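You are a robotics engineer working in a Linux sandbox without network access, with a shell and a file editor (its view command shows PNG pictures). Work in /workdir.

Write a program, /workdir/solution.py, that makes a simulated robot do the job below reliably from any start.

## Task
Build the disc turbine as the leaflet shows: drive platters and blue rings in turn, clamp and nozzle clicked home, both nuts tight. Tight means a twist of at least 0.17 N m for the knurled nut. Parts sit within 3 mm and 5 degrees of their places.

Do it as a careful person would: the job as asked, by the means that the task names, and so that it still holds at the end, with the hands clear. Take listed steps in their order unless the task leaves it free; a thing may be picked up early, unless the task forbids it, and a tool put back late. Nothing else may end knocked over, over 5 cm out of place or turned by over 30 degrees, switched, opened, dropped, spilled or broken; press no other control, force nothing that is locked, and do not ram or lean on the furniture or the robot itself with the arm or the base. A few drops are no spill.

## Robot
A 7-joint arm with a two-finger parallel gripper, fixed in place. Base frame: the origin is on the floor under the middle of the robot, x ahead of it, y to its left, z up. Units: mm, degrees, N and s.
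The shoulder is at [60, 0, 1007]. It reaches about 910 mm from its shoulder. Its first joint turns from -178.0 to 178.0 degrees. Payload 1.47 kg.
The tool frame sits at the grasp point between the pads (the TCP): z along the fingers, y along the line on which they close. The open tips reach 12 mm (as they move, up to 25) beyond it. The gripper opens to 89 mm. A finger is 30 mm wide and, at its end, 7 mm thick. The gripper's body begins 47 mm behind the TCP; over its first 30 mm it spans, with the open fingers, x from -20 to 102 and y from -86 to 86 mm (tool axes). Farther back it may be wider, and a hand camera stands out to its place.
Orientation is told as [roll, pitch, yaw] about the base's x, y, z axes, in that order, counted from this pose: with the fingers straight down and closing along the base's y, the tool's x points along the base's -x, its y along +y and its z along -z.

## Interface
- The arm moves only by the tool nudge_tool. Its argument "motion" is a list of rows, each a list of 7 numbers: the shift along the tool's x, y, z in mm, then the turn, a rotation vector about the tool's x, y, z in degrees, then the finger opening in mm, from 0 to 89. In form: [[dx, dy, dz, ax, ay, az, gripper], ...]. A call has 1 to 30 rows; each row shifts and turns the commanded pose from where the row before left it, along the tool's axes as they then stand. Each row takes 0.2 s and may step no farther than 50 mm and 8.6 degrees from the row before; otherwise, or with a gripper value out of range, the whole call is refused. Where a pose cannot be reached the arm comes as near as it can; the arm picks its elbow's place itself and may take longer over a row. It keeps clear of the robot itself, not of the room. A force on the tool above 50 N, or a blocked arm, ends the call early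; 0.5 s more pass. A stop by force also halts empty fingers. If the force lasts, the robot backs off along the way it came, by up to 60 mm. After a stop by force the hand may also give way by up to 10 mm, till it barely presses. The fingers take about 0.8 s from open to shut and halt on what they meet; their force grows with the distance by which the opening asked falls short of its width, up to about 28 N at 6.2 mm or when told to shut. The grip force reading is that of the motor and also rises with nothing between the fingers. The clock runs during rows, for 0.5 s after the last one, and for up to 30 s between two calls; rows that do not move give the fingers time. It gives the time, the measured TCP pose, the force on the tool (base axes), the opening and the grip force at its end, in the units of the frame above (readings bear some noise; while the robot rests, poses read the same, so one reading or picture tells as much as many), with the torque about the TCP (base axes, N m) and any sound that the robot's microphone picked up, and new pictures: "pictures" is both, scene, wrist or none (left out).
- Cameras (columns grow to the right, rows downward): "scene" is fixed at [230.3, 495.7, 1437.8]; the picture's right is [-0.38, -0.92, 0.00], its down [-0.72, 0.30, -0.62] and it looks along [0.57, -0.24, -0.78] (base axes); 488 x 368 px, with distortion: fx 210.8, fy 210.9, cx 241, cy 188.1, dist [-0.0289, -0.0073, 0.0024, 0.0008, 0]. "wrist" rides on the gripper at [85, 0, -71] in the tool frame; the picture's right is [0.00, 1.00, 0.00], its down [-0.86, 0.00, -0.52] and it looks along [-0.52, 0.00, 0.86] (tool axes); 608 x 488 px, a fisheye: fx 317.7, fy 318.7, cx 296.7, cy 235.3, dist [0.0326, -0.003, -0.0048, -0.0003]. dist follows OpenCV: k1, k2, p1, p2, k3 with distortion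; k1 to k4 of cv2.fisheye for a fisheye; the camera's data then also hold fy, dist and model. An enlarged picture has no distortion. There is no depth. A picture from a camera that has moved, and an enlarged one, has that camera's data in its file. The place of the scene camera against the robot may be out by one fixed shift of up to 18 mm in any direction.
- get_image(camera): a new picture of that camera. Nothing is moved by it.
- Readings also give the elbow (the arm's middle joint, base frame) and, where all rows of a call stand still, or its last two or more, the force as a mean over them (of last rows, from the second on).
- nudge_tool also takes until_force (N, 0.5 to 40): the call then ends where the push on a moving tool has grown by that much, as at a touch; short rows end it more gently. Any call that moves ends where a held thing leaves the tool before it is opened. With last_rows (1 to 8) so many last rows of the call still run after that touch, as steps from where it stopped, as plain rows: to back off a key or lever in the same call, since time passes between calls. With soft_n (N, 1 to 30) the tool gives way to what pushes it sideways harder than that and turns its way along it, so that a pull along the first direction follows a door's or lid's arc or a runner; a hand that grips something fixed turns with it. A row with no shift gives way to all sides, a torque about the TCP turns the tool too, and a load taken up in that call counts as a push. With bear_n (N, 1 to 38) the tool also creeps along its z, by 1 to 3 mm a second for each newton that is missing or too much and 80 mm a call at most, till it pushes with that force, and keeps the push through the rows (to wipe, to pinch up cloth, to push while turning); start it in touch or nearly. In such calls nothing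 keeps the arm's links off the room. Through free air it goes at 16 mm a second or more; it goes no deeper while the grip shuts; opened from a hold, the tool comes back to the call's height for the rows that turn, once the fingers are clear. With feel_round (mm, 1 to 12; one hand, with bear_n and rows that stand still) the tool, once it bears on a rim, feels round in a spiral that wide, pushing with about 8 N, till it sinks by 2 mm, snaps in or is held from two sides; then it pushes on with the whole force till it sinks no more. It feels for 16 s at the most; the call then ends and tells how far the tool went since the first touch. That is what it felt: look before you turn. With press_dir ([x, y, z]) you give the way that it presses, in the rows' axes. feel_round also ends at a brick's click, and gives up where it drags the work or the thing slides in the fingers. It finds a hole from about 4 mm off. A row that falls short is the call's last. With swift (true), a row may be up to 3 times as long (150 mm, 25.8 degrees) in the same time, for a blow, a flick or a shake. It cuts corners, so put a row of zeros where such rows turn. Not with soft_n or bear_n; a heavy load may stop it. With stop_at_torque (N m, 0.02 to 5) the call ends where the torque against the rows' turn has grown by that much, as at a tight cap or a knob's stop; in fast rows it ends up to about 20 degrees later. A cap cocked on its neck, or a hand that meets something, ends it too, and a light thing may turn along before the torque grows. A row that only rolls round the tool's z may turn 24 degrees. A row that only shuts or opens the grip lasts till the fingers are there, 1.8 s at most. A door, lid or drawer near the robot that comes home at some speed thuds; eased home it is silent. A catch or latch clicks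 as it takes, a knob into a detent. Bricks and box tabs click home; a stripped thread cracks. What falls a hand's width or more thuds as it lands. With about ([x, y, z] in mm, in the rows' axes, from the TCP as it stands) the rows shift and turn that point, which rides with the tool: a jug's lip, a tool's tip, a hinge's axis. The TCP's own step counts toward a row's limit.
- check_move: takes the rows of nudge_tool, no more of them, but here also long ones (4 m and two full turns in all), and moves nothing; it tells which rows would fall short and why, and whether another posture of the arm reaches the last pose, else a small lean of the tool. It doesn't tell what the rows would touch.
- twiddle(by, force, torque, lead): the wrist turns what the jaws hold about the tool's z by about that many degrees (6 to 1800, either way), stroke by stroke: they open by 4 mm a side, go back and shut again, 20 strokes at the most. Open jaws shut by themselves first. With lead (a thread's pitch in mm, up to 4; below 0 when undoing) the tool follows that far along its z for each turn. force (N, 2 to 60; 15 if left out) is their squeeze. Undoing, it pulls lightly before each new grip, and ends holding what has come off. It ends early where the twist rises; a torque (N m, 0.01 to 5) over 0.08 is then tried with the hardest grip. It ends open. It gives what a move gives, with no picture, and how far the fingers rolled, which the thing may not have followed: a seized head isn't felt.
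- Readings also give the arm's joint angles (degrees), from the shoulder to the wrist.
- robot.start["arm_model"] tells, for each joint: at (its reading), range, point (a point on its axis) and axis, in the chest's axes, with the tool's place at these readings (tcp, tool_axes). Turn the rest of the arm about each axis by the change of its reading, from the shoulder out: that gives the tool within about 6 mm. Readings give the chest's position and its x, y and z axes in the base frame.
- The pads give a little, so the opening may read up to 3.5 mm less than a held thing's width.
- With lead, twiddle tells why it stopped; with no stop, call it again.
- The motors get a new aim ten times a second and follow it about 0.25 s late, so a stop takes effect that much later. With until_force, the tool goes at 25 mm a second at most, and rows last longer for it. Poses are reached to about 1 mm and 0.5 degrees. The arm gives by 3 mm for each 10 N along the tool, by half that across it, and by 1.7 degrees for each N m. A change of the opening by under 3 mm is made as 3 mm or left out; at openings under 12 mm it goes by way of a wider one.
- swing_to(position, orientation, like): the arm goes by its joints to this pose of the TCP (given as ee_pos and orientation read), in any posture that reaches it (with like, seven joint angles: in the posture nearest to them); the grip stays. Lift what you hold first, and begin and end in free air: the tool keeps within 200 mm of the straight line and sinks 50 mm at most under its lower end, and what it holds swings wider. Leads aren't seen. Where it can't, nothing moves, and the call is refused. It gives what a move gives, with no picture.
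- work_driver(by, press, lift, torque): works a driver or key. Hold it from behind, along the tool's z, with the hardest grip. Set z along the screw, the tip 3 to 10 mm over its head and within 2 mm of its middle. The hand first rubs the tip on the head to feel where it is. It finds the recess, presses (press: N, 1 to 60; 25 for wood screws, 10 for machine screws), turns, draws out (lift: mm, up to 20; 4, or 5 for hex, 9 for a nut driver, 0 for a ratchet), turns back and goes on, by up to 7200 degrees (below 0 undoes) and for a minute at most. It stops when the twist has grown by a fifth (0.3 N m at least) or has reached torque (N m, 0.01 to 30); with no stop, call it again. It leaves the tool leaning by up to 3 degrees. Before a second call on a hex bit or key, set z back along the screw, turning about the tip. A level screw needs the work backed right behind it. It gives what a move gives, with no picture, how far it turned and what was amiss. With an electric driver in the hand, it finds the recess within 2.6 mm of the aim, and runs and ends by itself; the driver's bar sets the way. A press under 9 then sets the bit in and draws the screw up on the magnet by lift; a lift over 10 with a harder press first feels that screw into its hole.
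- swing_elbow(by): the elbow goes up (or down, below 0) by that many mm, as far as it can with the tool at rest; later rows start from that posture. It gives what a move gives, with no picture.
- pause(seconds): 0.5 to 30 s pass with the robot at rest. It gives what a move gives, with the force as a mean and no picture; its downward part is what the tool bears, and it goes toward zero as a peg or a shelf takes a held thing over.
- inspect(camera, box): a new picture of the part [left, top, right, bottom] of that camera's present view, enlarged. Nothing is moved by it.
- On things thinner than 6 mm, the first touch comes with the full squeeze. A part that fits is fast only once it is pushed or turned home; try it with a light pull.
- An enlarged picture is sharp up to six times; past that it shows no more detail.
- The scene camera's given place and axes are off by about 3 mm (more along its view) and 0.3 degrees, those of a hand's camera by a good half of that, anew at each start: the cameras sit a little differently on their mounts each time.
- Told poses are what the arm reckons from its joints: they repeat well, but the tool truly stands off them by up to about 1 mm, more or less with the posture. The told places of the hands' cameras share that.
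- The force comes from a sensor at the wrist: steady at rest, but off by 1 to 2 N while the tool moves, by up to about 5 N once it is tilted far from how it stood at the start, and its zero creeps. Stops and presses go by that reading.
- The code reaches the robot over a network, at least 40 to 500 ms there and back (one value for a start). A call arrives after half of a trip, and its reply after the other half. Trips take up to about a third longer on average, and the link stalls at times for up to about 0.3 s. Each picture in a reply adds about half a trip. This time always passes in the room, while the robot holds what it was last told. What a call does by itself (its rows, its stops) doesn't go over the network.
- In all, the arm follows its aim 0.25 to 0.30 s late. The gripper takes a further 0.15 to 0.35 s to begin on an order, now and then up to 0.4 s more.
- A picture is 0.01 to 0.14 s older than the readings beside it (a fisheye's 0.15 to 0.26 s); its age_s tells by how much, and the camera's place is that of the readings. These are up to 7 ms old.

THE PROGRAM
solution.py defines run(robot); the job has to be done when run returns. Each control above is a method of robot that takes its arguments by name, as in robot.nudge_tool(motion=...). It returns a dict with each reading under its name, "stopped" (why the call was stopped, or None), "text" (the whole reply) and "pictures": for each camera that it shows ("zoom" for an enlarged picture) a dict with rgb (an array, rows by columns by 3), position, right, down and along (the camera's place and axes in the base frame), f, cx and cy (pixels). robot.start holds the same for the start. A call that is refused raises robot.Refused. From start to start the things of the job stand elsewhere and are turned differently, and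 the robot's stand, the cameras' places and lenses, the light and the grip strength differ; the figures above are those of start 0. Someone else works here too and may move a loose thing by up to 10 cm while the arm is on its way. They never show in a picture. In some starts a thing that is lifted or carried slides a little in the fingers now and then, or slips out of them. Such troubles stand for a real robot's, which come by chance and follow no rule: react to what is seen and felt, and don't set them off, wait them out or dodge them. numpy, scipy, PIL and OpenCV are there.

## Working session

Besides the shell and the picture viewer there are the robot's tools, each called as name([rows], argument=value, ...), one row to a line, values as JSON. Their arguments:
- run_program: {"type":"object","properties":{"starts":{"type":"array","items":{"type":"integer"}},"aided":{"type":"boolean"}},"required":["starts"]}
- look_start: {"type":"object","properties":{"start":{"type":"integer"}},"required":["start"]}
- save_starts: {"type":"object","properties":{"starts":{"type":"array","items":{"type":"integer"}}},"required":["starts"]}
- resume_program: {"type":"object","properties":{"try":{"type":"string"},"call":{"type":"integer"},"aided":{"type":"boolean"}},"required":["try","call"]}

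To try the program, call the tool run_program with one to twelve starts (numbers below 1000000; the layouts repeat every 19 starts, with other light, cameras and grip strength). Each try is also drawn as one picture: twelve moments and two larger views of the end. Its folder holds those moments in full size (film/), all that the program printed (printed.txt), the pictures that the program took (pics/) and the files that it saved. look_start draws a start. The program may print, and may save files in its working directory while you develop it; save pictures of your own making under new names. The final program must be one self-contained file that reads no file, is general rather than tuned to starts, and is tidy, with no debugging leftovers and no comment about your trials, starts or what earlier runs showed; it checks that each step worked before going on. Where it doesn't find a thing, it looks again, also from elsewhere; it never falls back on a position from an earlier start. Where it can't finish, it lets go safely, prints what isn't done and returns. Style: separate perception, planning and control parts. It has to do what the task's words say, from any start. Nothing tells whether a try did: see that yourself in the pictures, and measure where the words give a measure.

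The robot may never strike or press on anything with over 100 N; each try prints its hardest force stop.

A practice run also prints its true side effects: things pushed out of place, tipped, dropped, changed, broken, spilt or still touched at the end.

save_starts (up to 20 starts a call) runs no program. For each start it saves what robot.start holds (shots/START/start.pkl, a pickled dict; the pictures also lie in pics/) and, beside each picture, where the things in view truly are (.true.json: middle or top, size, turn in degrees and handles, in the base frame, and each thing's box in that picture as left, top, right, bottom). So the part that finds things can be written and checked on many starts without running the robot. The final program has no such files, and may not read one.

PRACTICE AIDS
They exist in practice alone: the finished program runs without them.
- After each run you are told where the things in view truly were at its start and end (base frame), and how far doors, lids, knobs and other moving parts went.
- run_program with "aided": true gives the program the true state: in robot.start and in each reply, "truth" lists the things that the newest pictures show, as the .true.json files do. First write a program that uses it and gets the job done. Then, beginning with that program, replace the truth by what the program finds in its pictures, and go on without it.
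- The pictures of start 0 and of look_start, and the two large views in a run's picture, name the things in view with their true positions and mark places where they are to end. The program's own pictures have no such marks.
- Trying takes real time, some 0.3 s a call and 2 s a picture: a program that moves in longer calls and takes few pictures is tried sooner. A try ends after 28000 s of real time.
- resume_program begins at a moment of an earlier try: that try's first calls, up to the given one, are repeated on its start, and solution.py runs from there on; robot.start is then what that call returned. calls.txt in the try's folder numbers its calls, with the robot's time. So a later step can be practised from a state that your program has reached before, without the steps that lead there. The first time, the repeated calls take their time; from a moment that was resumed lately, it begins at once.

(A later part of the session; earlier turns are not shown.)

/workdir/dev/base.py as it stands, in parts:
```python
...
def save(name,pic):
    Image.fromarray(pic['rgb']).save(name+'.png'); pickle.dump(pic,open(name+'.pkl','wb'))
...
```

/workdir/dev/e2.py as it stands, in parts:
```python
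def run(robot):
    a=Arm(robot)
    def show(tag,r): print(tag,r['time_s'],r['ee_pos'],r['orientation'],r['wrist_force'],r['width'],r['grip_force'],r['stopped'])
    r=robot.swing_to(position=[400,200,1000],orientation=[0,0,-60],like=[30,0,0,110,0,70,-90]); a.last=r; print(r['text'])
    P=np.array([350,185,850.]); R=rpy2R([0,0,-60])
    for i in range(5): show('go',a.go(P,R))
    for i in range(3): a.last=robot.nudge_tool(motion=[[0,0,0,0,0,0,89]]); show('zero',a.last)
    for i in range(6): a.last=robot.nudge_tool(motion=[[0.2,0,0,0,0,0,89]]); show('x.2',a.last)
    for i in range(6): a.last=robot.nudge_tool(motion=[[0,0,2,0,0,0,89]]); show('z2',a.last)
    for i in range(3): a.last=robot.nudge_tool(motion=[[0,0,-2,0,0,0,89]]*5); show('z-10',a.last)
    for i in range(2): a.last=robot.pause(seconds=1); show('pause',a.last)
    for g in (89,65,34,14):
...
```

View /workdir/pics/m.png

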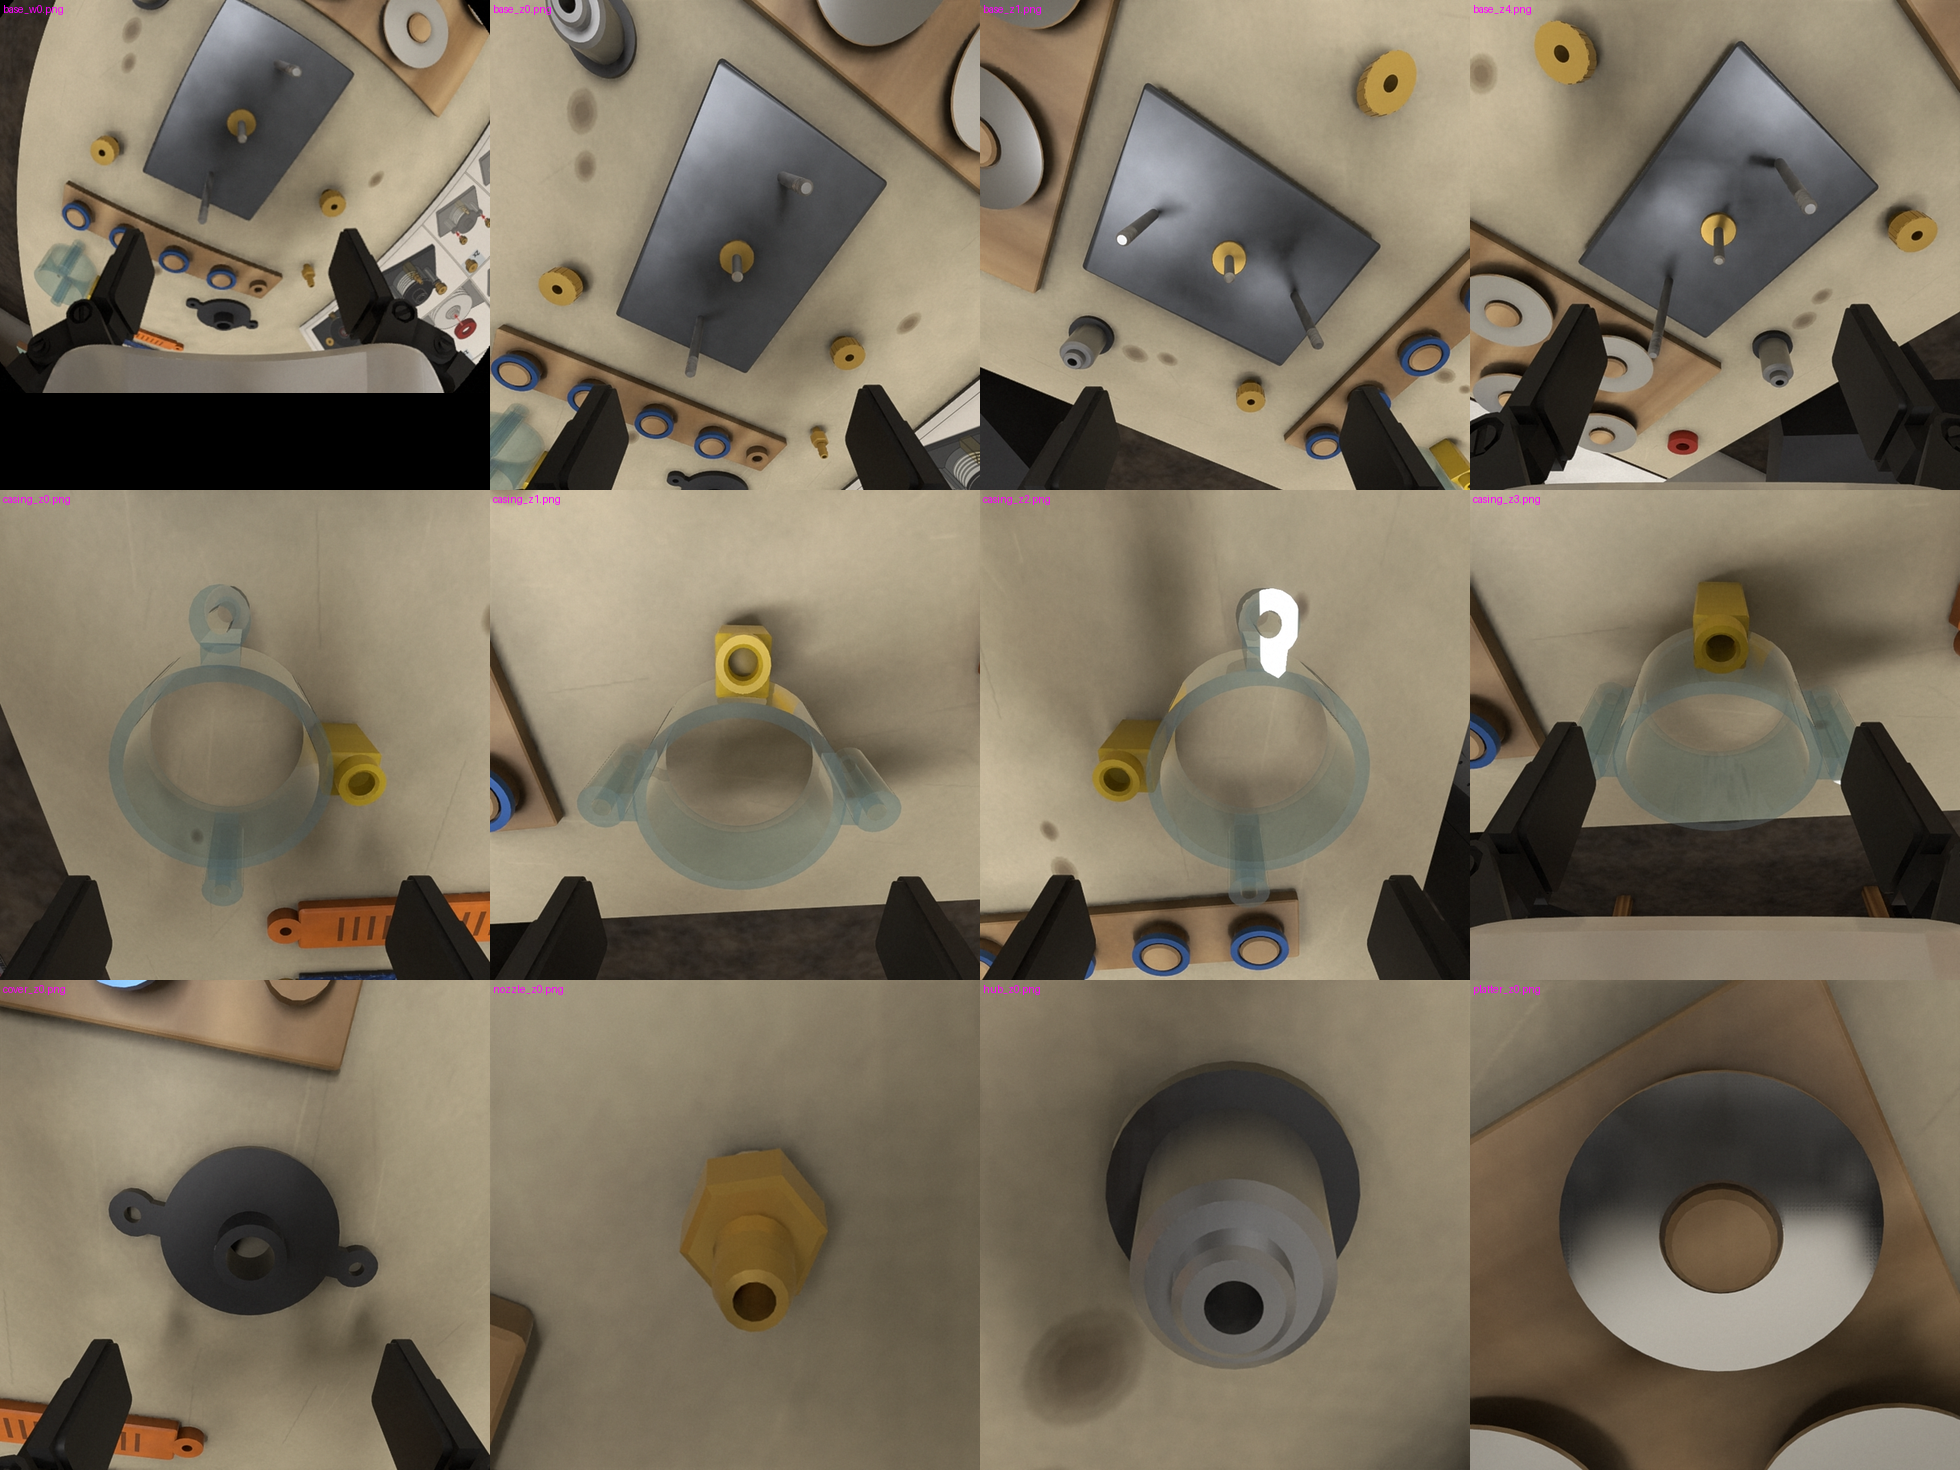

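```bash
cd /workdir; mkdir -p src; cat > src/a_head.py <<'E'
"""Builds the disc turbine of the leaflet with one arm and its wrist camera.

Order: hub, five platters with four rings between them, clamp, casing, nozzle, cover, two nuts.
Lengths are in mm, angles in degrees, forces in N. Poses are 4 x 4 matrices in the base frame.
"""
import cv2
import numpy as np
from scipy.spatial.transform import Rotation

# ======================================================================================
# Geometry
# ======================================================================================

UP = np.array([0.0, 0.0, 1.0])
FINGERS_DOWN = np.diag([-1.0, 1.0, -1.0])


def make_pose(position=(0, 0, 0), axes=None):
    pose = np.eye(4)
    pose[:3, 3] = position
    if axes is not None:
        pose[:3, :3] = axes
    return pose


def turn(vector):
    """Rotation matrix of a rotation vector given in degrees."""
    return Rotation.from_rotvec(np.asarray(vector, float), degrees=True).as_matrix()


def turn_vector(axes):
    return Rotation.from_matrix(axes).as_rotvec(degrees=True)


def upright(x, y, z, yaw=0.0):
    return make_pose((x, y, z), turn((0, 0, yaw)))


def shifted(pose, shift):
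    return make_pose(pose[:3, 3] + shift, pose[:3, :3])


def raised(pose, height):
    return shifted(pose, UP * height)


def inverse(pose):
    return make_pose(-pose[:3, :3].T @ pose[:3, 3], pose[:3, :3].T)


def carry(pose, points):
    """Points of a frame, told in the frame in which that frame has the given pose."""
    return np.asarray(points, float) @ pose[:3, :3].T + pose[:3, 3]


def yaw_of(pose):
    return float(np.degrees(np.arctan2(pose[1, 0], pose[0, 0])))


def tilt_of(pose):
    return float(np.degrees(np.arccos(np.clip(abs(pose[2, 2]), 0, 1))))


def wrap(angle, period=360.0):
    return (angle + period / 2) % period - period / 2


def heading(angle):
    return np.array([np.cos(np.radians(angle)), np.sin(np.radians(angle)), 0.0])


def unit(vectors):
    return vectors / (np.linalg.norm(vectors, axis=-1, keepdims=True) + 1e-12)


def flat_distance(a, b):
    return float(np.linalg.norm(a[:2, 3] - b[:2, 3]))


E
cat > src/b_solids.py <<'E'
# ======================================================================================
# Shapes of the parts
# ======================================================================================

SKIN = 0.2  # solids are shrunk by this much so that they do not hide their own edges


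def slab_span(start, step, low, high):
    step = np.where(np.abs(step) < 1e-9, 1e-9, step)
    a, b = (low - start) / step, (high - start) / step
    return np.minimum(a, b), np.maximum(a, b)


def line_samples(a, b, spacing):
    a, b = np.asarray(a, float), np.asarray(b, float)
    count = max(1, int(np.linalg.norm(b - a) / spacing))
    along = (np.arange(count)[:, None] + 0.5) / count
    return a + along * (b - a), np.tile(unit(b - a), (count, 1))


class Tube:
    """An upright cylinder, with a bore and a chamfered top edge if given."""

    def __init__(self, radius, low, high, bore=0.0, at=(0.0, 0.0), chamfer=0.0):
        self.radius, self.low, self.high = radius, low, high
        self.bore, self.at, self.chamfer = bore, np.array(at, float), chamfer

    def edges(self, spacing):
        """Yields edge points, their tangents and points just beside them, outside the wall."""
        rims = [(self.radius, self.low, 1, 1), (self.radius, self.high - self.chamfer, 1, -1)]
        if self.chamfer:
            rims.append((self.radius - self.chamfer, self.high, 1, 1))
        if self.bore:
            rims += [(self.bore, self.low, -1, 1), (self.bore, self.high, -1, -1)]
        for radius, z, outward, inward in rims:
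            angle = np.linspace(0, 2 * np.pi, 4 * max(4, round(1.57 * round(radius) / spacing)), False)
            radial = np.c_[np.cos(angle), np.sin(angle), 0 * angle]
            points = radial * radius + (*self.at, z)
            yield points, np.cross(UP, radial), points + 0.4 * (outward * radial + inward * UP)

    def outline(self, eye, spacing):
        """Yields the two lines along which the wall turns away from the eye."""
        to_eye = eye[:2] - self.at
        distance = np.linalg.norm(to_eye)
        if distance > self.radius * 1.1 and self.high - self.low > 4.5:
            for side in (-1, 1):
                angle = np.arctan2(to_eye[1], to_eye[0]) + side * np.arccos(self.radius / distance)
                foot = self.at + self.radius * np.array([np.cos(angle), np.sin(angle)])
                yield line_samples((*foot, self.low), (*foot, self.high - self.chamfer), spacing)

    def contains(self, points):
        radius = np.linalg.norm(points[:, :2] - self.at, axis=1)
        return ((radius < self.radius) & (radius >= self.bore)
                & (points[:, 2] > self.low) & (points[:, 2] < self.high))

    def blocks(self, points, rays):
        """Which of the unit rays from the points run through this solid."""
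        start, step = points[:, :2] - self.at, rays[:, :2]
        square = (step * step).sum(1) + 1e-12
        middle = -(start * step).sum(1) / square
        miss = ((start + middle[:, None] * step) ** 2).sum(1)

        def half_chord(radius):
            return np.sqrt(np.maximum(radius ** 2 - miss, 0) / square)

        hole = half_chord(self.bore + SKIN) if self.bore else 0.0
        hit = np.zeros(len(points), bool)
        for radius, high in {(self.radius, self.high - self.chamfer), (self.radius - self.chamfer, self.high)}:
            enter, leave = slab_span(points[:, 2], rays[:, 2], self.low, high - SKIN)
            chord = half_chord(radius - SKIN)
            enter = np.maximum(np.maximum(enter, middle - chord), 0)
            leave = np.minimum(leave, middle + chord)
            hit |= (leave > enter) & ((enter < middle - hole) | (leave > middle + hole))
        return hit


class Prism:
    """An upright prism over a convex polygon whose corners run counter-clockwise."""

    def __init__(self, corners, low, high):
        self.corners, self.low, self.high = np.array(corners, float), low, high
        sides = unit(np.roll(self.corners, -1, 0) - self.corners)
        self.normals = np.c_[sides[:, 1], -sides[:, 0]]
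        self.offsets = (self.normals * self.corners).sum(1)

    def edges(self, spacing):
        for a, b, normal in zip(self.corners, np.roll(self.corners, -1, 0), self.normals):
            for start, end, inward in (((*a, self.low), (*b, self.low), 1),
                                       ((*a, self.high), (*b, self.high), -1),
                                       ((*a, self.low), (*a, self.high), 0)):
                points, tangents = line_samples(start, end, spacing)
                yield points, tangents, points + 0.4 * np.array([*normal, inward])

    def outline(self, eye, spacing):
        return ()

    def contains(self, points):
        return ((points[:, :2] @ self.normals.T < self.offsets).all(1)
                & (points[:, 2] > self.low) & (points[:, 2] < self.high))

    def blocks(self, points, rays):
        enter, leave = slab_span(points[:, 2], rays[:, 2], self.low, self.high - SKIN)
        side_in, side_out = slab_span(points[:, :2] @ self.normals.T, rays[:, :2] @ self.normals.T,
                                      -1e6, self.offsets - SKIN)
        return np.minimum(leave, side_out.min(1)) > np.maximum(np.maximum(enter, side_in.max(1)), 0)


def block(x0, x1, y0, y1, low, high):
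    return Prism([(x0, y0), (x1, y0), (x1, y1), (x0, y1)], low, high)


def hexagon(across_flats, low, high):
    return Prism([heading(60 * k)[:2] * across_flats / np.sqrt(3) for k in range(6)], low, high)


class Shape:
    """Solids in a part's own frame, whose origin is the middle of its underside."""

    def __init__(self, solids, clear=(), spacing=1.0):
        self.opaque, self.solids, self.spacing = list(solids), [*solids, *clear], spacing
        points, tangents = [], []
        for solid in self.solids:
            for rim, tangent, beside in solid.edges(spacing):
                free = ~np.any([other.contains(beside) for other in self.solids], 0)
                points.append(rim[free])
                tangents.append(tangent[free])
        self.points, self.tangents = np.vstack(points), np.vstack(tangents)
        self.height = float(self.points[:, 2].max())
        self.radius = float(np.linalg.norm(self.points[:, :2], axis=1).max())

    def hides(self, points, eye):
        rays = unit(eye - points)
        return np.any([solid.blocks(points, rays) for solid in self.opaque], 0)

    def visible_edges(self, eye):
        lines = [(self.points, self.tangents)]
        for solid in self.solids:
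            lines += solid.outline(eye, self.spacing)
        points, tangents = (np.vstack(column) for column in zip(*lines))
        seen = ~self.hides(points, eye)
        return points[seen], tangents[seen]


E
cat > src/d_view.py <<'E'
# ======================================================================================
# Perception
# ======================================================================================


class View:
    """One wrist picture, the pose of its camera and the things known to stand in its way."""

    def __init__(self, picture, tool, mount, blockers=()):
        self.rgb = np.asarray(picture["rgb"], np.uint8)
        self.focal = np.array([picture["f"], picture.get("fy", picture["f"])], float)
        self.centre = np.array([picture["cx"], picture["cy"]], float) - PIXEL_SHIFT
        self.fisheye = np.array(picture["dist"]) if picture.get("model") == "fisheye" else None
        self.tool, self.camera = tool, tool @ mount
        self.blockers = list(blockers)
        tone = cv2.GaussianBlur(np.log(self.rgb.astype(np.float32) + 25.0), (0, 0), 0.9)
        self.slope_x = cv2.Sobel(tone, cv2.CV_32F, 1, 0, scale=0.125)
        self.slope_y = cv2.Sobel(tone, cv2.CV_32F, 0, 1, scale=0.125)
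        self.grain = float(np.median(np.linalg.norm(self.slope_x[::4, ::4], axis=2))) + 0.002

    @property
    def eye(self):
        return self.camera[:3, 3]

    def project(self, points):
        return self.pixels(carry(inverse(self.camera), points))

    def pixels(self, local):
        """Pixels of points given in the camera's frame."""
        if self.fisheye is None:
            return self.centre + self.focal * local[..., :2] / np.maximum(local[..., 2:], 1e-3)
        off_axis = np.hypot(local[..., 0], local[..., 1]) + 1e-9
        angle = np.arctan2(off_axis, local[..., 2])
        bent = angle * np.polyval([*self.fisheye[::-1], 1.0], np.minimum(angle, 1.3) ** 2)
        return self.centre + self.focal * local[..., :2] * (bent / off_axis)[..., None]

    def shows(self, pixels, margin=4):
        rows, columns = self.rgb.shape[:2]
        inside = ((pixels >= margin) & (pixels <= (columns - 1 - margin, rows - 1 - margin))).all(-1)
        if self.fisheye is not None:
            inside &= np.linalg.norm((pixels - self.centre) / self.focal, axis=-1) < 1.05
        return inside

    def unblocked(self, points, blockers=()):
        seen = np.ones(len(points), bool)
        for shape, pose in (*self.blockers, *blockers):
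            back = inverse(pose)
            seen &= ~shape.hides(carry(back, points), carry(back, self.eye))
        return seen

    def pixels_per_mm(self, point):
        step = self.project(point + np.vstack([np.zeros(3), self.camera[:3, 0]]))
        return float(np.linalg.norm(step[1] - step[0]))

    def edges_of(self, shape, pose, blockers=()):
        """The edge points of a shape that this picture shows, their pixels and the edges' normals."""
        points, tangents = shape.visible_edges(carry(inverse(pose), self.eye))
        points, tangents = carry(pose, points), tangents @ pose[:3, :3].T
        pixels = self.project(points)
        run = self.project(points + 0.1 * tangents) - pixels
        keep = self.shows(pixels) & self.unblocked(points, blockers)
        keep &= np.linalg.norm(run, axis=1) > 0.025 * self.pixels_per_mm(pose[:3, 3])
        return points[keep], pixels[keep], unit(np.c_[-run[:, 1], run[:, 0]])[keep]

    def contrast(self, pixels, normals):
        """Colour change across and along edges, at a grid of pixels with one row for each normal."""
        grid = pixels.astype(np.float32)
        slope_x = cv2.remap(self.slope_x, grid, None, cv2.INTER_LINEAR)
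        slope_y = cv2.remap(self.slope_y, grid, None, cv2.INTER_LINEAR)
        nx, ny = (normals[:, k, None, None].astype(np.float32) for k in (0, 1))
        across, along = slope_x * nx + slope_y * ny, slope_y * nx - slope_x * ny
        return (np.sqrt(np.einsum("ijk,ijk->ij", across, across)),
                np.sqrt(np.einsum("ijk,ijk->ij", along, along)))

    def edge_strength(self, pixels, normals):
        """From 0 to 1: how plainly an edge with the given normal runs through each pixel."""
        across, along = self.contrast(pixels, normals)
        return across ** 2 / (across ** 2 + (3.0 * along) ** 2 + (2.5 * self.grain) ** 2)

    def nearest_edges(self, pixels, normals, reach):
        """Distance along each normal to the likeliest edge within reach, and a weight for it."""
        steps = np.linspace(-reach, reach, 2 * int(np.ceil(reach / 0.5)) + 1)
        grid = pixels[:, None] + steps[None, :, None] * normals[:, None]
        across = cv2.blur(self.contrast(grid, normals)[0], (3, 1))
        strength = self.edge_strength(grid, normals)[:, 1:-1]
        before, here, after = across[:, :-2], across[:, 1:-1], across[:, 2:]
        merit = ((here >= before) & (here > after)) * strength * np.sqrt(here)
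        best = np.arange(len(pixels)), (merit * np.exp(-1.5 * (steps[1:-1] / reach) ** 2)).argmax(1)
        bend = np.minimum(before[best] - 2 * here[best] + after[best], -1e-9)
        fraction = np.clip(0.5 * (before[best] - after[best]) / bend, -0.5, 0.5)
        return steps[1:-1][best[1]] + fraction * (steps[1] - steps[0]), strength[best] * (merit[best] > 0)


E
cat > dev/geo.py <<'E'
import sys,pickle,glob
PIXEL_SHIFT=0.0
for f in ('a_head','b_solids','d_view'): exec(open(f'/workdir/src/{f}.py').read())
from PIL import Image
D=dict(
 base=dict(hx=80,hy=55,z0=3,z1=13,cr=10,cz=16,sr=3,sz=44,px=52,pr=3,pz=79),
 hub=dict(fr=17,fz=4,r=12.2,z=32,c=1.5,br=6.8,bz=38,bc=1.2,bore=3.3),
 platter=dict(r=32.5,bore=12.6,z=2),
 ring=dict(r=17,bore=13,z=4),
 clamp=dict(r=16.5,bore=7.1,z=9),
 nut=dict(r=11.3,z0=9,z=21,nr=6.5,bore=3.1),
 nozzle=dict(sr=4.5,z0=9,af=14,z1=17,r=4.2,z=32,bore=2,c=0.9),
 casing=dict(r=40,bore=35.5,z=40,px=52,er=9,eb=3.5,wy=6,bx=9,y0=39,y1=59,bz=39,sy=51,sr=7.5,sz=45,sb=5.5),
 cover=dict(r=40,z=6,br=14,bz=22,bore=9.5,px=52,er=10,eb=3.5,wy=6),
)
def build(n,d):
    g=type('o',(),d)
    if n=='base': return [block(-g.hx,g.hx,-g.hy,g.hy,g.z0,g.z1),Tube(g.cr,g.z1,g.cz),Tube(g.sr,g.cz,g.sz,chamfer=.8)]+[Tube(g.pr,g.z1,g.pz,at=(s*g.px,0),chamfer=.8) for s in(-1,1)],[]
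    if n=='hub': return [Tube(g.fr,0,g.fz),Tube(g.r,g.fz,g.z,chamfer=g.c),Tube(g.br,g.z,g.bz,g.bore,chamfer=g.bc)],[]
    if n in('platter','ring','clamp'): return [Tube(g.r,0,g.z,g.bore)],[]
    if n=='nut': return [Tube(g.nr,0,g.z0),Tube(g.r,g.z0,g.z,g.bore)],[]
    if n=='nozzle': return [Tube(g.sr,0,g.z0),hexagon(g.af,g.z0,g.z1),Tube(g.r,g.z1,g.z,g.bore,chamfer=g.c)],[]
    if n=='casing': return [block(-g.bx,g.bx,-g.y1,-g.y0,0,g.bz),Tube(g.sr,g.bz,g.sz,g.sb,at=(0,-g.sy))],[Tube(g.r,0,g.z,g.bore)]+[Tube(g.er,0,g.z,g.eb,at=(s*g.px,0)) for s in(-1,1)]+[block(38,46,-g.wy,g.wy,0,g.z),block(-46,-38,-g.wy,g.wy,0,g.z)]
    if n=='cover': return [Tube(g.r,0,g.z,g.bore),Tube(g.br,g.z,g.bz,g.bore)]+[Tube(g.er,0,g.z,g.eb,at=(s*g.px,0)) for s in(-1,1)]+[block(38,46,-g.wy,g.wy,0,g.z),block(-46,-38,-g.wy,g.wy,0,g.z)],[]
P=dict(base=(422,277,740,137),hub=(302,236,740,0),platter=(211,396,761,0),ring=(472,88,758,0),clamp=(160,325,740,0),nut=(415,157,740,0),nozzle=(613,315,740,18),casing=(564-9.5*np.sin(np.radians(130)),10+9.5*np.cos(np.radians(130)),740,130),cover=(693,190,740,-138))
def campose(p): return make_pose(p['position'],Rotation.from_matrix(np.c_[p['right'],p['down'],p['along']]).as_matrix())
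def load(f):
    p=pickle.load(open(f,'rb')); return View(p,campose(p),np.eye(4))
def overlay(v,items,scale=1,crop=False):
    im=cv2.resize(v.rgb,None,fx=scale,fy=scale,interpolation=cv2.INTER_CUBIC); al=[]
    for sh,po in items:
        _,px,_=v.edges_of(sh,po); al.append(px)
        for u in px: cv2.circle(im,(int(((u[0]+.5)*scale-.5)*16),int(((u[1]+.5)*scale-.5)*16)),14,(0,255,0),-1,cv2.LINE_AA,4)
    al=np.vstack(al)
    if crop and len(al):
        c=(al.min(0)+al.max(0))/2*scale; h=int((al.max(0)-al.min(0)).max()*.58*scale)+4
        im=cv2.getRectSubPix(im,(2*h,2*h),tuple(map(float,c)))
    return im
def sheet(ims,out,cols=4,size=490):
    ims=[cv2.resize(i,(size,size),interpolation=cv2.INTER_AREA) for i in ims]
    while len(ims)%cols: ims.append(ims[0]*0)
    Image.fromarray(np.vstack([np.hstack(ims[i:i+cols]) for i in range(0,len(ims),cols)])).save(out)
if __name__=='__main__':
    ims=[]
    for n in D:
        sh=Shape(*build(n,D[n]))
        ims.append(overlay(load(f'runs/005_start0/{n}_z1.pkl'),[(sh,upright(*P[n]))],2,True))
    sheet(ims,'pics/m.png',3,620)
E
python3 dev/geo.py
```

```text
(no output)
```

View /workdir/pics/m.png

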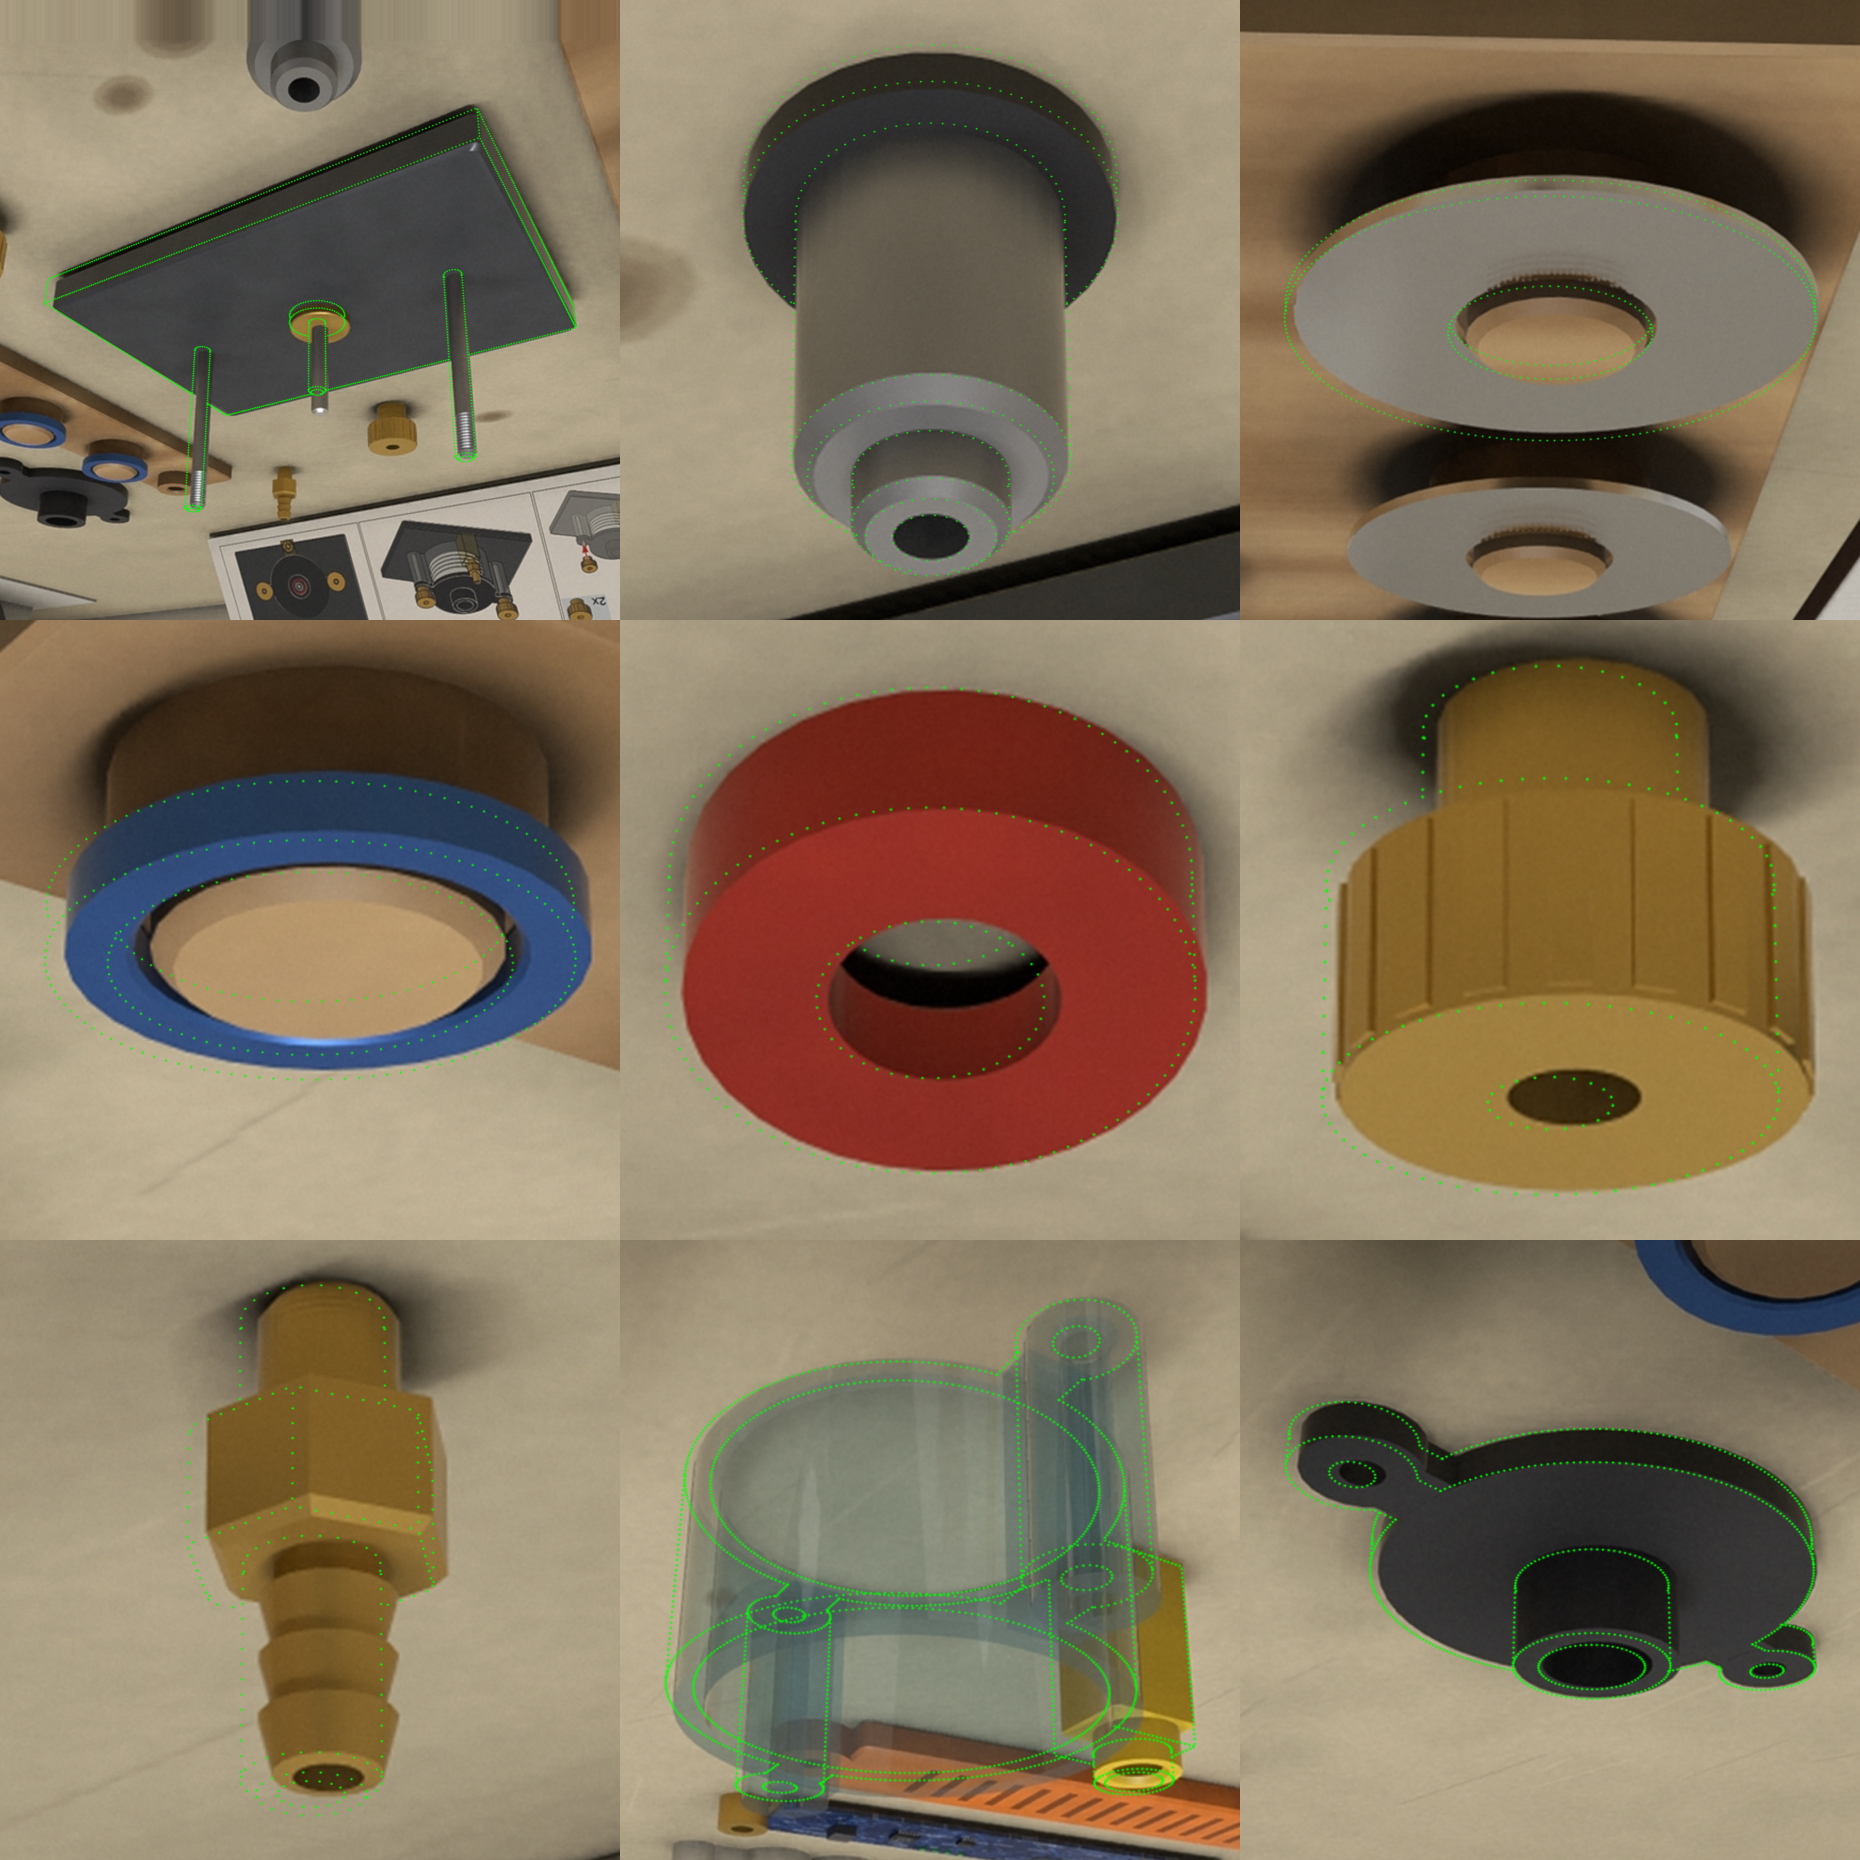

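```bash
cd /workdir; cat > dev/dims.py <<'E'
exec(open('dev/geo.py').read().split("if __name__")[0])
from scipy.spatial import cKDTree
D['base'].update(z1=15,cz=18,sz=49,z0=3)
D['casing'].update(z=42,bz=37)
D['nut'].update(r=11.5,nr=6.8)
def sample(n,d,eye): return Shape(*build(n,d),spacing=.997).visible_edges(eye)
def fitdims(n):
    files=sorted(glob.glob(f'runs/006_start0/{n}_z?.pkl'))+sorted(glob.glob(f'runs/005_start0/{n}_z?.pkl'))
    if n in('base',): files+=sorted(glob.glob(f'runs/006_start0/{n}_w?.pkl'))
    V=[load(f) for f in files]; d=dict(D[n]); keys=list(d); pose=upright(*P[n])
    cam0=[v.camera.copy() for v in V]; cd=np.zeros((len(V),6))
    # coarse per-view shift
    sh=Shape(*build(n,d))
    for i,v in enumerate(V):
        pts,px,nr=v.edges_of(sh,pose); s=v.pixels_per_mm(pose[:3,3])
        g=np.mgrid[-3:3.01:.15,-3:3.01:.15].reshape(2,-1).T
        sc=v.edge_strength(px[:,None]+g[None]*s,nr).mean(0); b=g[sc.argmax()]
        cd[i,:2]=-b; v.camera=cam0[i]@make_pose(cd[i,:3],turn(cd[i,3:]))
    K=len(keys); N=K+4+6*len(V)
    for reach in (1.5,1.2,1,.8,.6,.5,.4,.3,.3):
        H=np.zeros((N,N)); b=np.zeros(N); allr=[]
        shs=[Shape(*build(n,{**d,k:d[k]+.004}),spacing=.997) for k in keys]; sh=Shape(*build(n,d),spacing=.997)
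        for i,v in enumerate(V):
            pts,px,nr=v.edges_of(sh,pose); s=v.pixels_per_mm(pose[:3,3]); eye=carry(inverse(pose),v.eye)
            rr=max(reach*s,1.5)
            r,w=v.nearest_edges(px,nr,rr); w=w/(1+(r/(rr*.3))**2)/s**2*20
            J=np.zeros((len(r),N))
            G=np.stack([((v.project(pts+e*.01)-px)*nr).sum(1)/.01 for e in np.eye(3)],1)
            for k in range(K):
                q=carry(pose,shs[k].visible_edges(eye)[0]); dist,j=cKDTree(q).query(pts)
                w[dist>.02]=0; J[:,k]=np.where(dist<.02,((q[j]-pts)*G).sum(1)/.004,0)
            J[:,K:K+3]=G; J[:,K+3]=(np.cross(UP,pts-pose[:3,3])*G).sum(1)*np.pi/180
            o=K+4+6*i
            J[:,o:o+3]=-G@v.camera[:3,:3]; J[:,o+3:o+6]=-(np.cross(pts-v.eye,G)@v.camera[:3,:3])*np.pi/180
            H+=J.T@(J*w[:,None]); b+=J.T@(w*r); allr.append(np.sqrt((w*r*r).sum()/w.sum())/s)
        pr=np.r_[np.ones(K)*.3,np.ones(4)*1e-2,np.tile([1,1,1,40,40,40],len(V))]
        cur=np.r_[[d[k]-D[n][k] for k in keys],np.zeros(4),cd.ravel()]
        if n=='base': pr[keys.index('pz')]=1e4
        x=np.linalg.solve(H+np.diag(pr),b-pr*cur)
        for k,dx in zip(keys,x): d[k]+=dx
        pose=make_pose(pose[:3,3]+x[K:K+3],turn((0,0,x[K+3]))@pose[:3,:3]); cd+=x[K+4:].reshape(-1,6)
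        for i,v in enumerate(V): v.camera=cam0[i]@make_pose(cd[i,:3],turn(cd[i,3:]))
    print(n,{k:round(float(x),2) for k,x in d.items()},pose[:3,3].round(2),round(yaw_of(pose),2),np.round(allr,3)); print('   cam',cd.mean(0).round(2),cd.std(0).round(2))
    k=[i for i,f in enumerate(files) if '005' in f and 'z1' in f][0]
    return [overlay(V[i],[(sh,pose)],2,True) for i in (1,k)]
ims=[]
for n in (sys.argv[1:] or D): ims+=fitdims(n)
sheet(ims,'pics/m.png',min(5,len(ims)),390 if len(ims)>4 else 900)
E
time python3 dev/dims.py
```

```text
base {'hx': 79.66, 'hy': 54.79, 'z0': 1.47, 'z1': 14.32, 'cr': 10.58, 'cz': 19.39, 'sr': 2.85, 'sz': 49.88, 'px': 51.78, 'pr': 2.85, 'pz': 79.0} [422.69 276.99 738.85] 137.5 [0.098 0.106 0.096 0.1   0.111 0.114 0.079 0.07  0.131 0.144 0.147 0.155
 0.157 0.152]
   cam [-1.    0.09  0.06 -0.1  -0.07 -0.01] [0.56 0.84 0.97 0.21 0.13 0.06]
hub {'fr': 16.83, 'fz': 3.97, 'r': 12.01, 'z': 31.32, 'c': 1.8, 'br': 6.95, 'bz': 37.28, 'bc': 1.2, 'bore': 3.26} [302.97 235.7  739.62] 0.04 [0.036 0.033 0.037 0.034 0.043 0.033]
   cam [-0.91 -0.13 -0.11 -0.01 -0.06  0.01] [0.25 0.32 0.34 0.02 0.03 0.04]
platter {'r': 32.34, 'bore': 12.45, 'z': 0.0} [211.85 396.36 761.64] -1.47 [0.033 0.049 0.044 0.04  0.024 0.034]
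   cam [-0.94 -0.01 -0.05  0.03 -0.07 -0.  ] [0.31 0.28 0.41 0.08 0.02 0.01]
ring {'r': 16.87, 'bore': 12.94, 'z': 4.08} [472.2   88.09 757.13] -0.18 [0.04  0.043 0.04  0.042 0.041 0.029]
   cam [-0.92 -0.01 -0.02 -0.01 -0.07 -0.01] [0.19 0.29 0.23 0.02 0.02 0.01]
clamp {'r': 16.37, 'bore': 7.29, 'z': 8.93} [160.71 325.53 739.17] -0.19 [0.03  0.031 0.034 0.032 0.062 0.032]
   cam [-0.88 -0.09 -0.06 -0.01 -0.06 -0.01] [0.25 0.23 0.32 0.02 0.02 0.01]
nut {'r': 11.63, 'z0': 9.86, 'z': 20.82, 'nr': 6.96, 'bore': 3.31} [415.75 157.13 739.68] -0.05 [0.074 0.072 0.054 0.054 0.066 0.043]
   cam [-0.92 -0.04 -0.02 -0.02 -0.06 -0.  ] [0.26 0.23 0.25 0.02 0.02 0.  ]
nozzle {'sr': 4.12, 'z0': 8.92, 'af': 13.82, 'z1': 16.96, 'r': 4.2, 'z': 31.78, 'bore': 2.11, 'c': 0.85} [613.83 315.27 738.9 ] 18.15 [0.04  0.037 0.036 0.049 0.041 0.051]
   cam [-0.95 -0.08 -0.08 -0.   -0.06  0.01] [0.18 0.3  0.32 0.03 0.02 0.01]
casing {'r': 39.76, 'bore': 34.74, 'z': 42.71, 'px': 51.66, 'er': 8.97, 'eb': 3.6, 'wy': 5.96, 'bx': 8.77, 'y0': 39.21, 'y1': 57.89, 'bz': 37.94, 'sy': 50.37, 'sr': 7.32, 'sz': 45.42, 'sb': 5.49} [556.75   3.74 740.88] 129.72 [0.093 0.099 0.09  0.11  0.082 0.092]
   cam [-0.87 -0.15 -0.03 -0.07 -0.08 -0.01] [0.26 0.92 0.48 0.2  0.1  0.04]
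cover {'r': 39.7, 'z': 5.85, 'br': 14.87, 'bz': 21.79, 'bore': 9.83, 'px': 51.7, 'er': 9.84, 'eb': 3.54, 'wy': 7.0} [693.71 190.01 739.26] -138.43 [0.063 0.074 0.067 0.074 0.062 0.053]
   cam [-0.85 -0.07 -0.08 -0.01 -0.07  0.  ] [0.25 0.25 0.4  0.02 0.06 0.03]
real	0m14.084s
user	0m21.747s
sys	0m0.769s
```

View /workdir/pics/m.png

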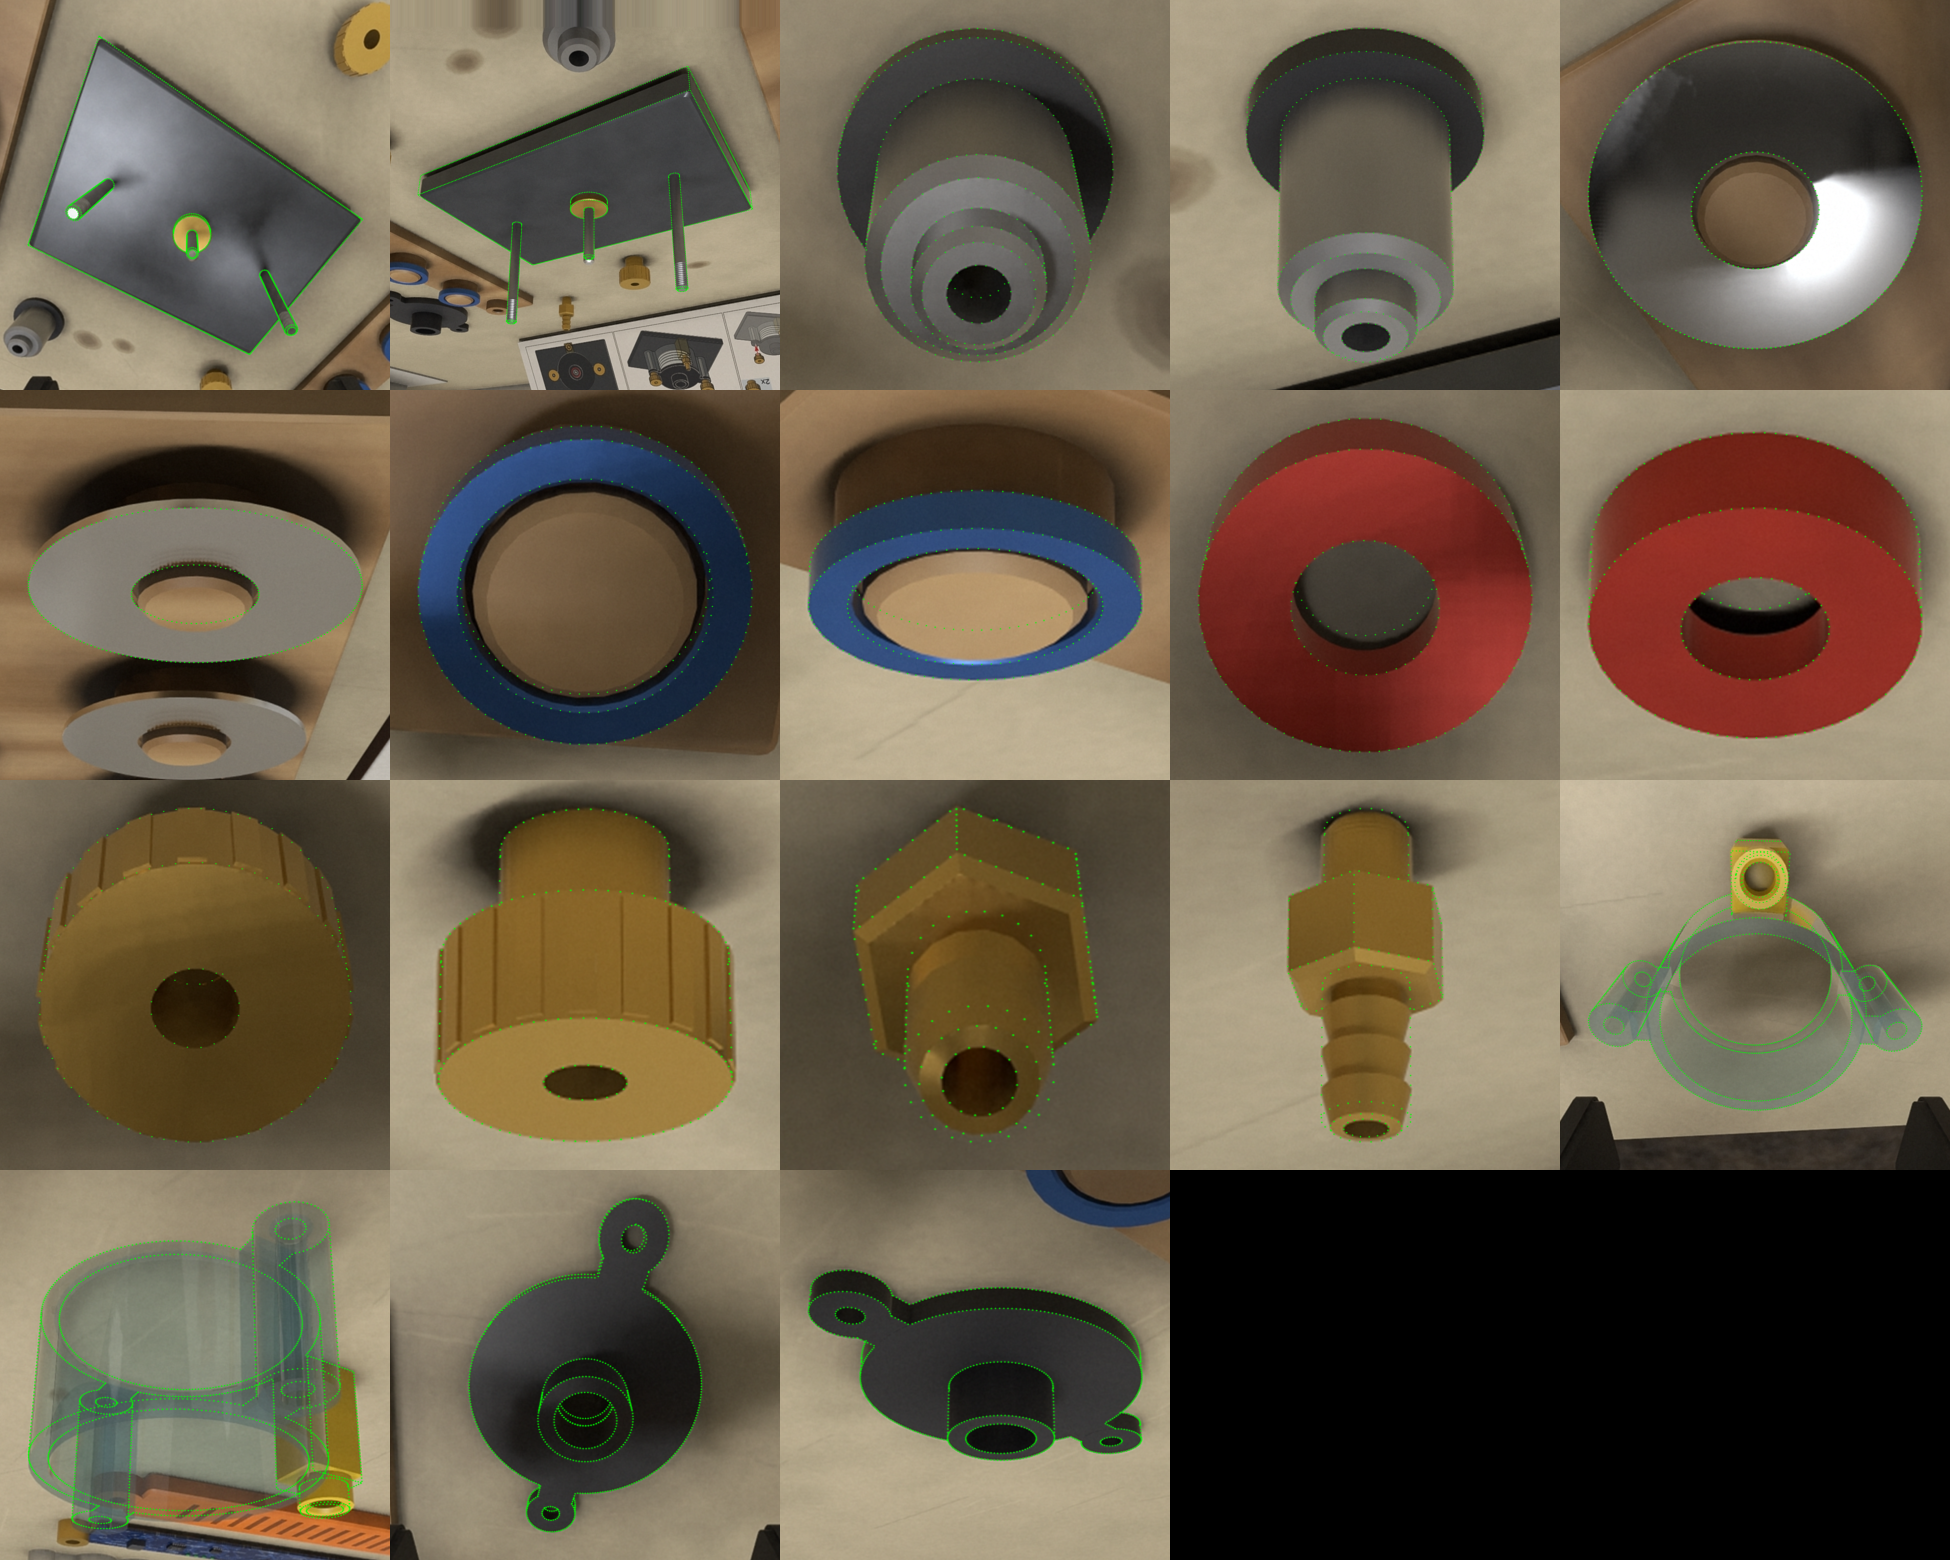

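```bash
cd /workdir; python3 - <<'E'
import cv2,numpy as np
def L(f,box,s=960,gain=1.0):
    im=cv2.imread(f)[box[1]:box[3],box[0]:box[2]].astype(np.float32)
    im=np.clip((im-im.mean())*gain+im.mean(),0,255).astype(np.uint8)
    return cv2.resize(im,(s,s),interpolation=cv2.INTER_CUBIC)
a=L('runs/005_start0/casing_z1.png',(100,90,480,470),gain=2)[::-1,::-1]
b=L('runs/005_start0/casing_z0.png',(70,70,540,540),gain=2)
c=L('runs/005_start0/base_z1.png',(260,50,608,398),gain=1)[::-1,::-1]
c=(255*(c/255.)**.6).astype(np.uint8)
d=L('runs/006_start0/casing_z1.png',(90,110,520,540),gain=2)
cv2.imwrite('pics/m.png',np.vstack([np.hstack([a,b]),np.hstack([c,d])]))
E
```

```text
(no output)
```

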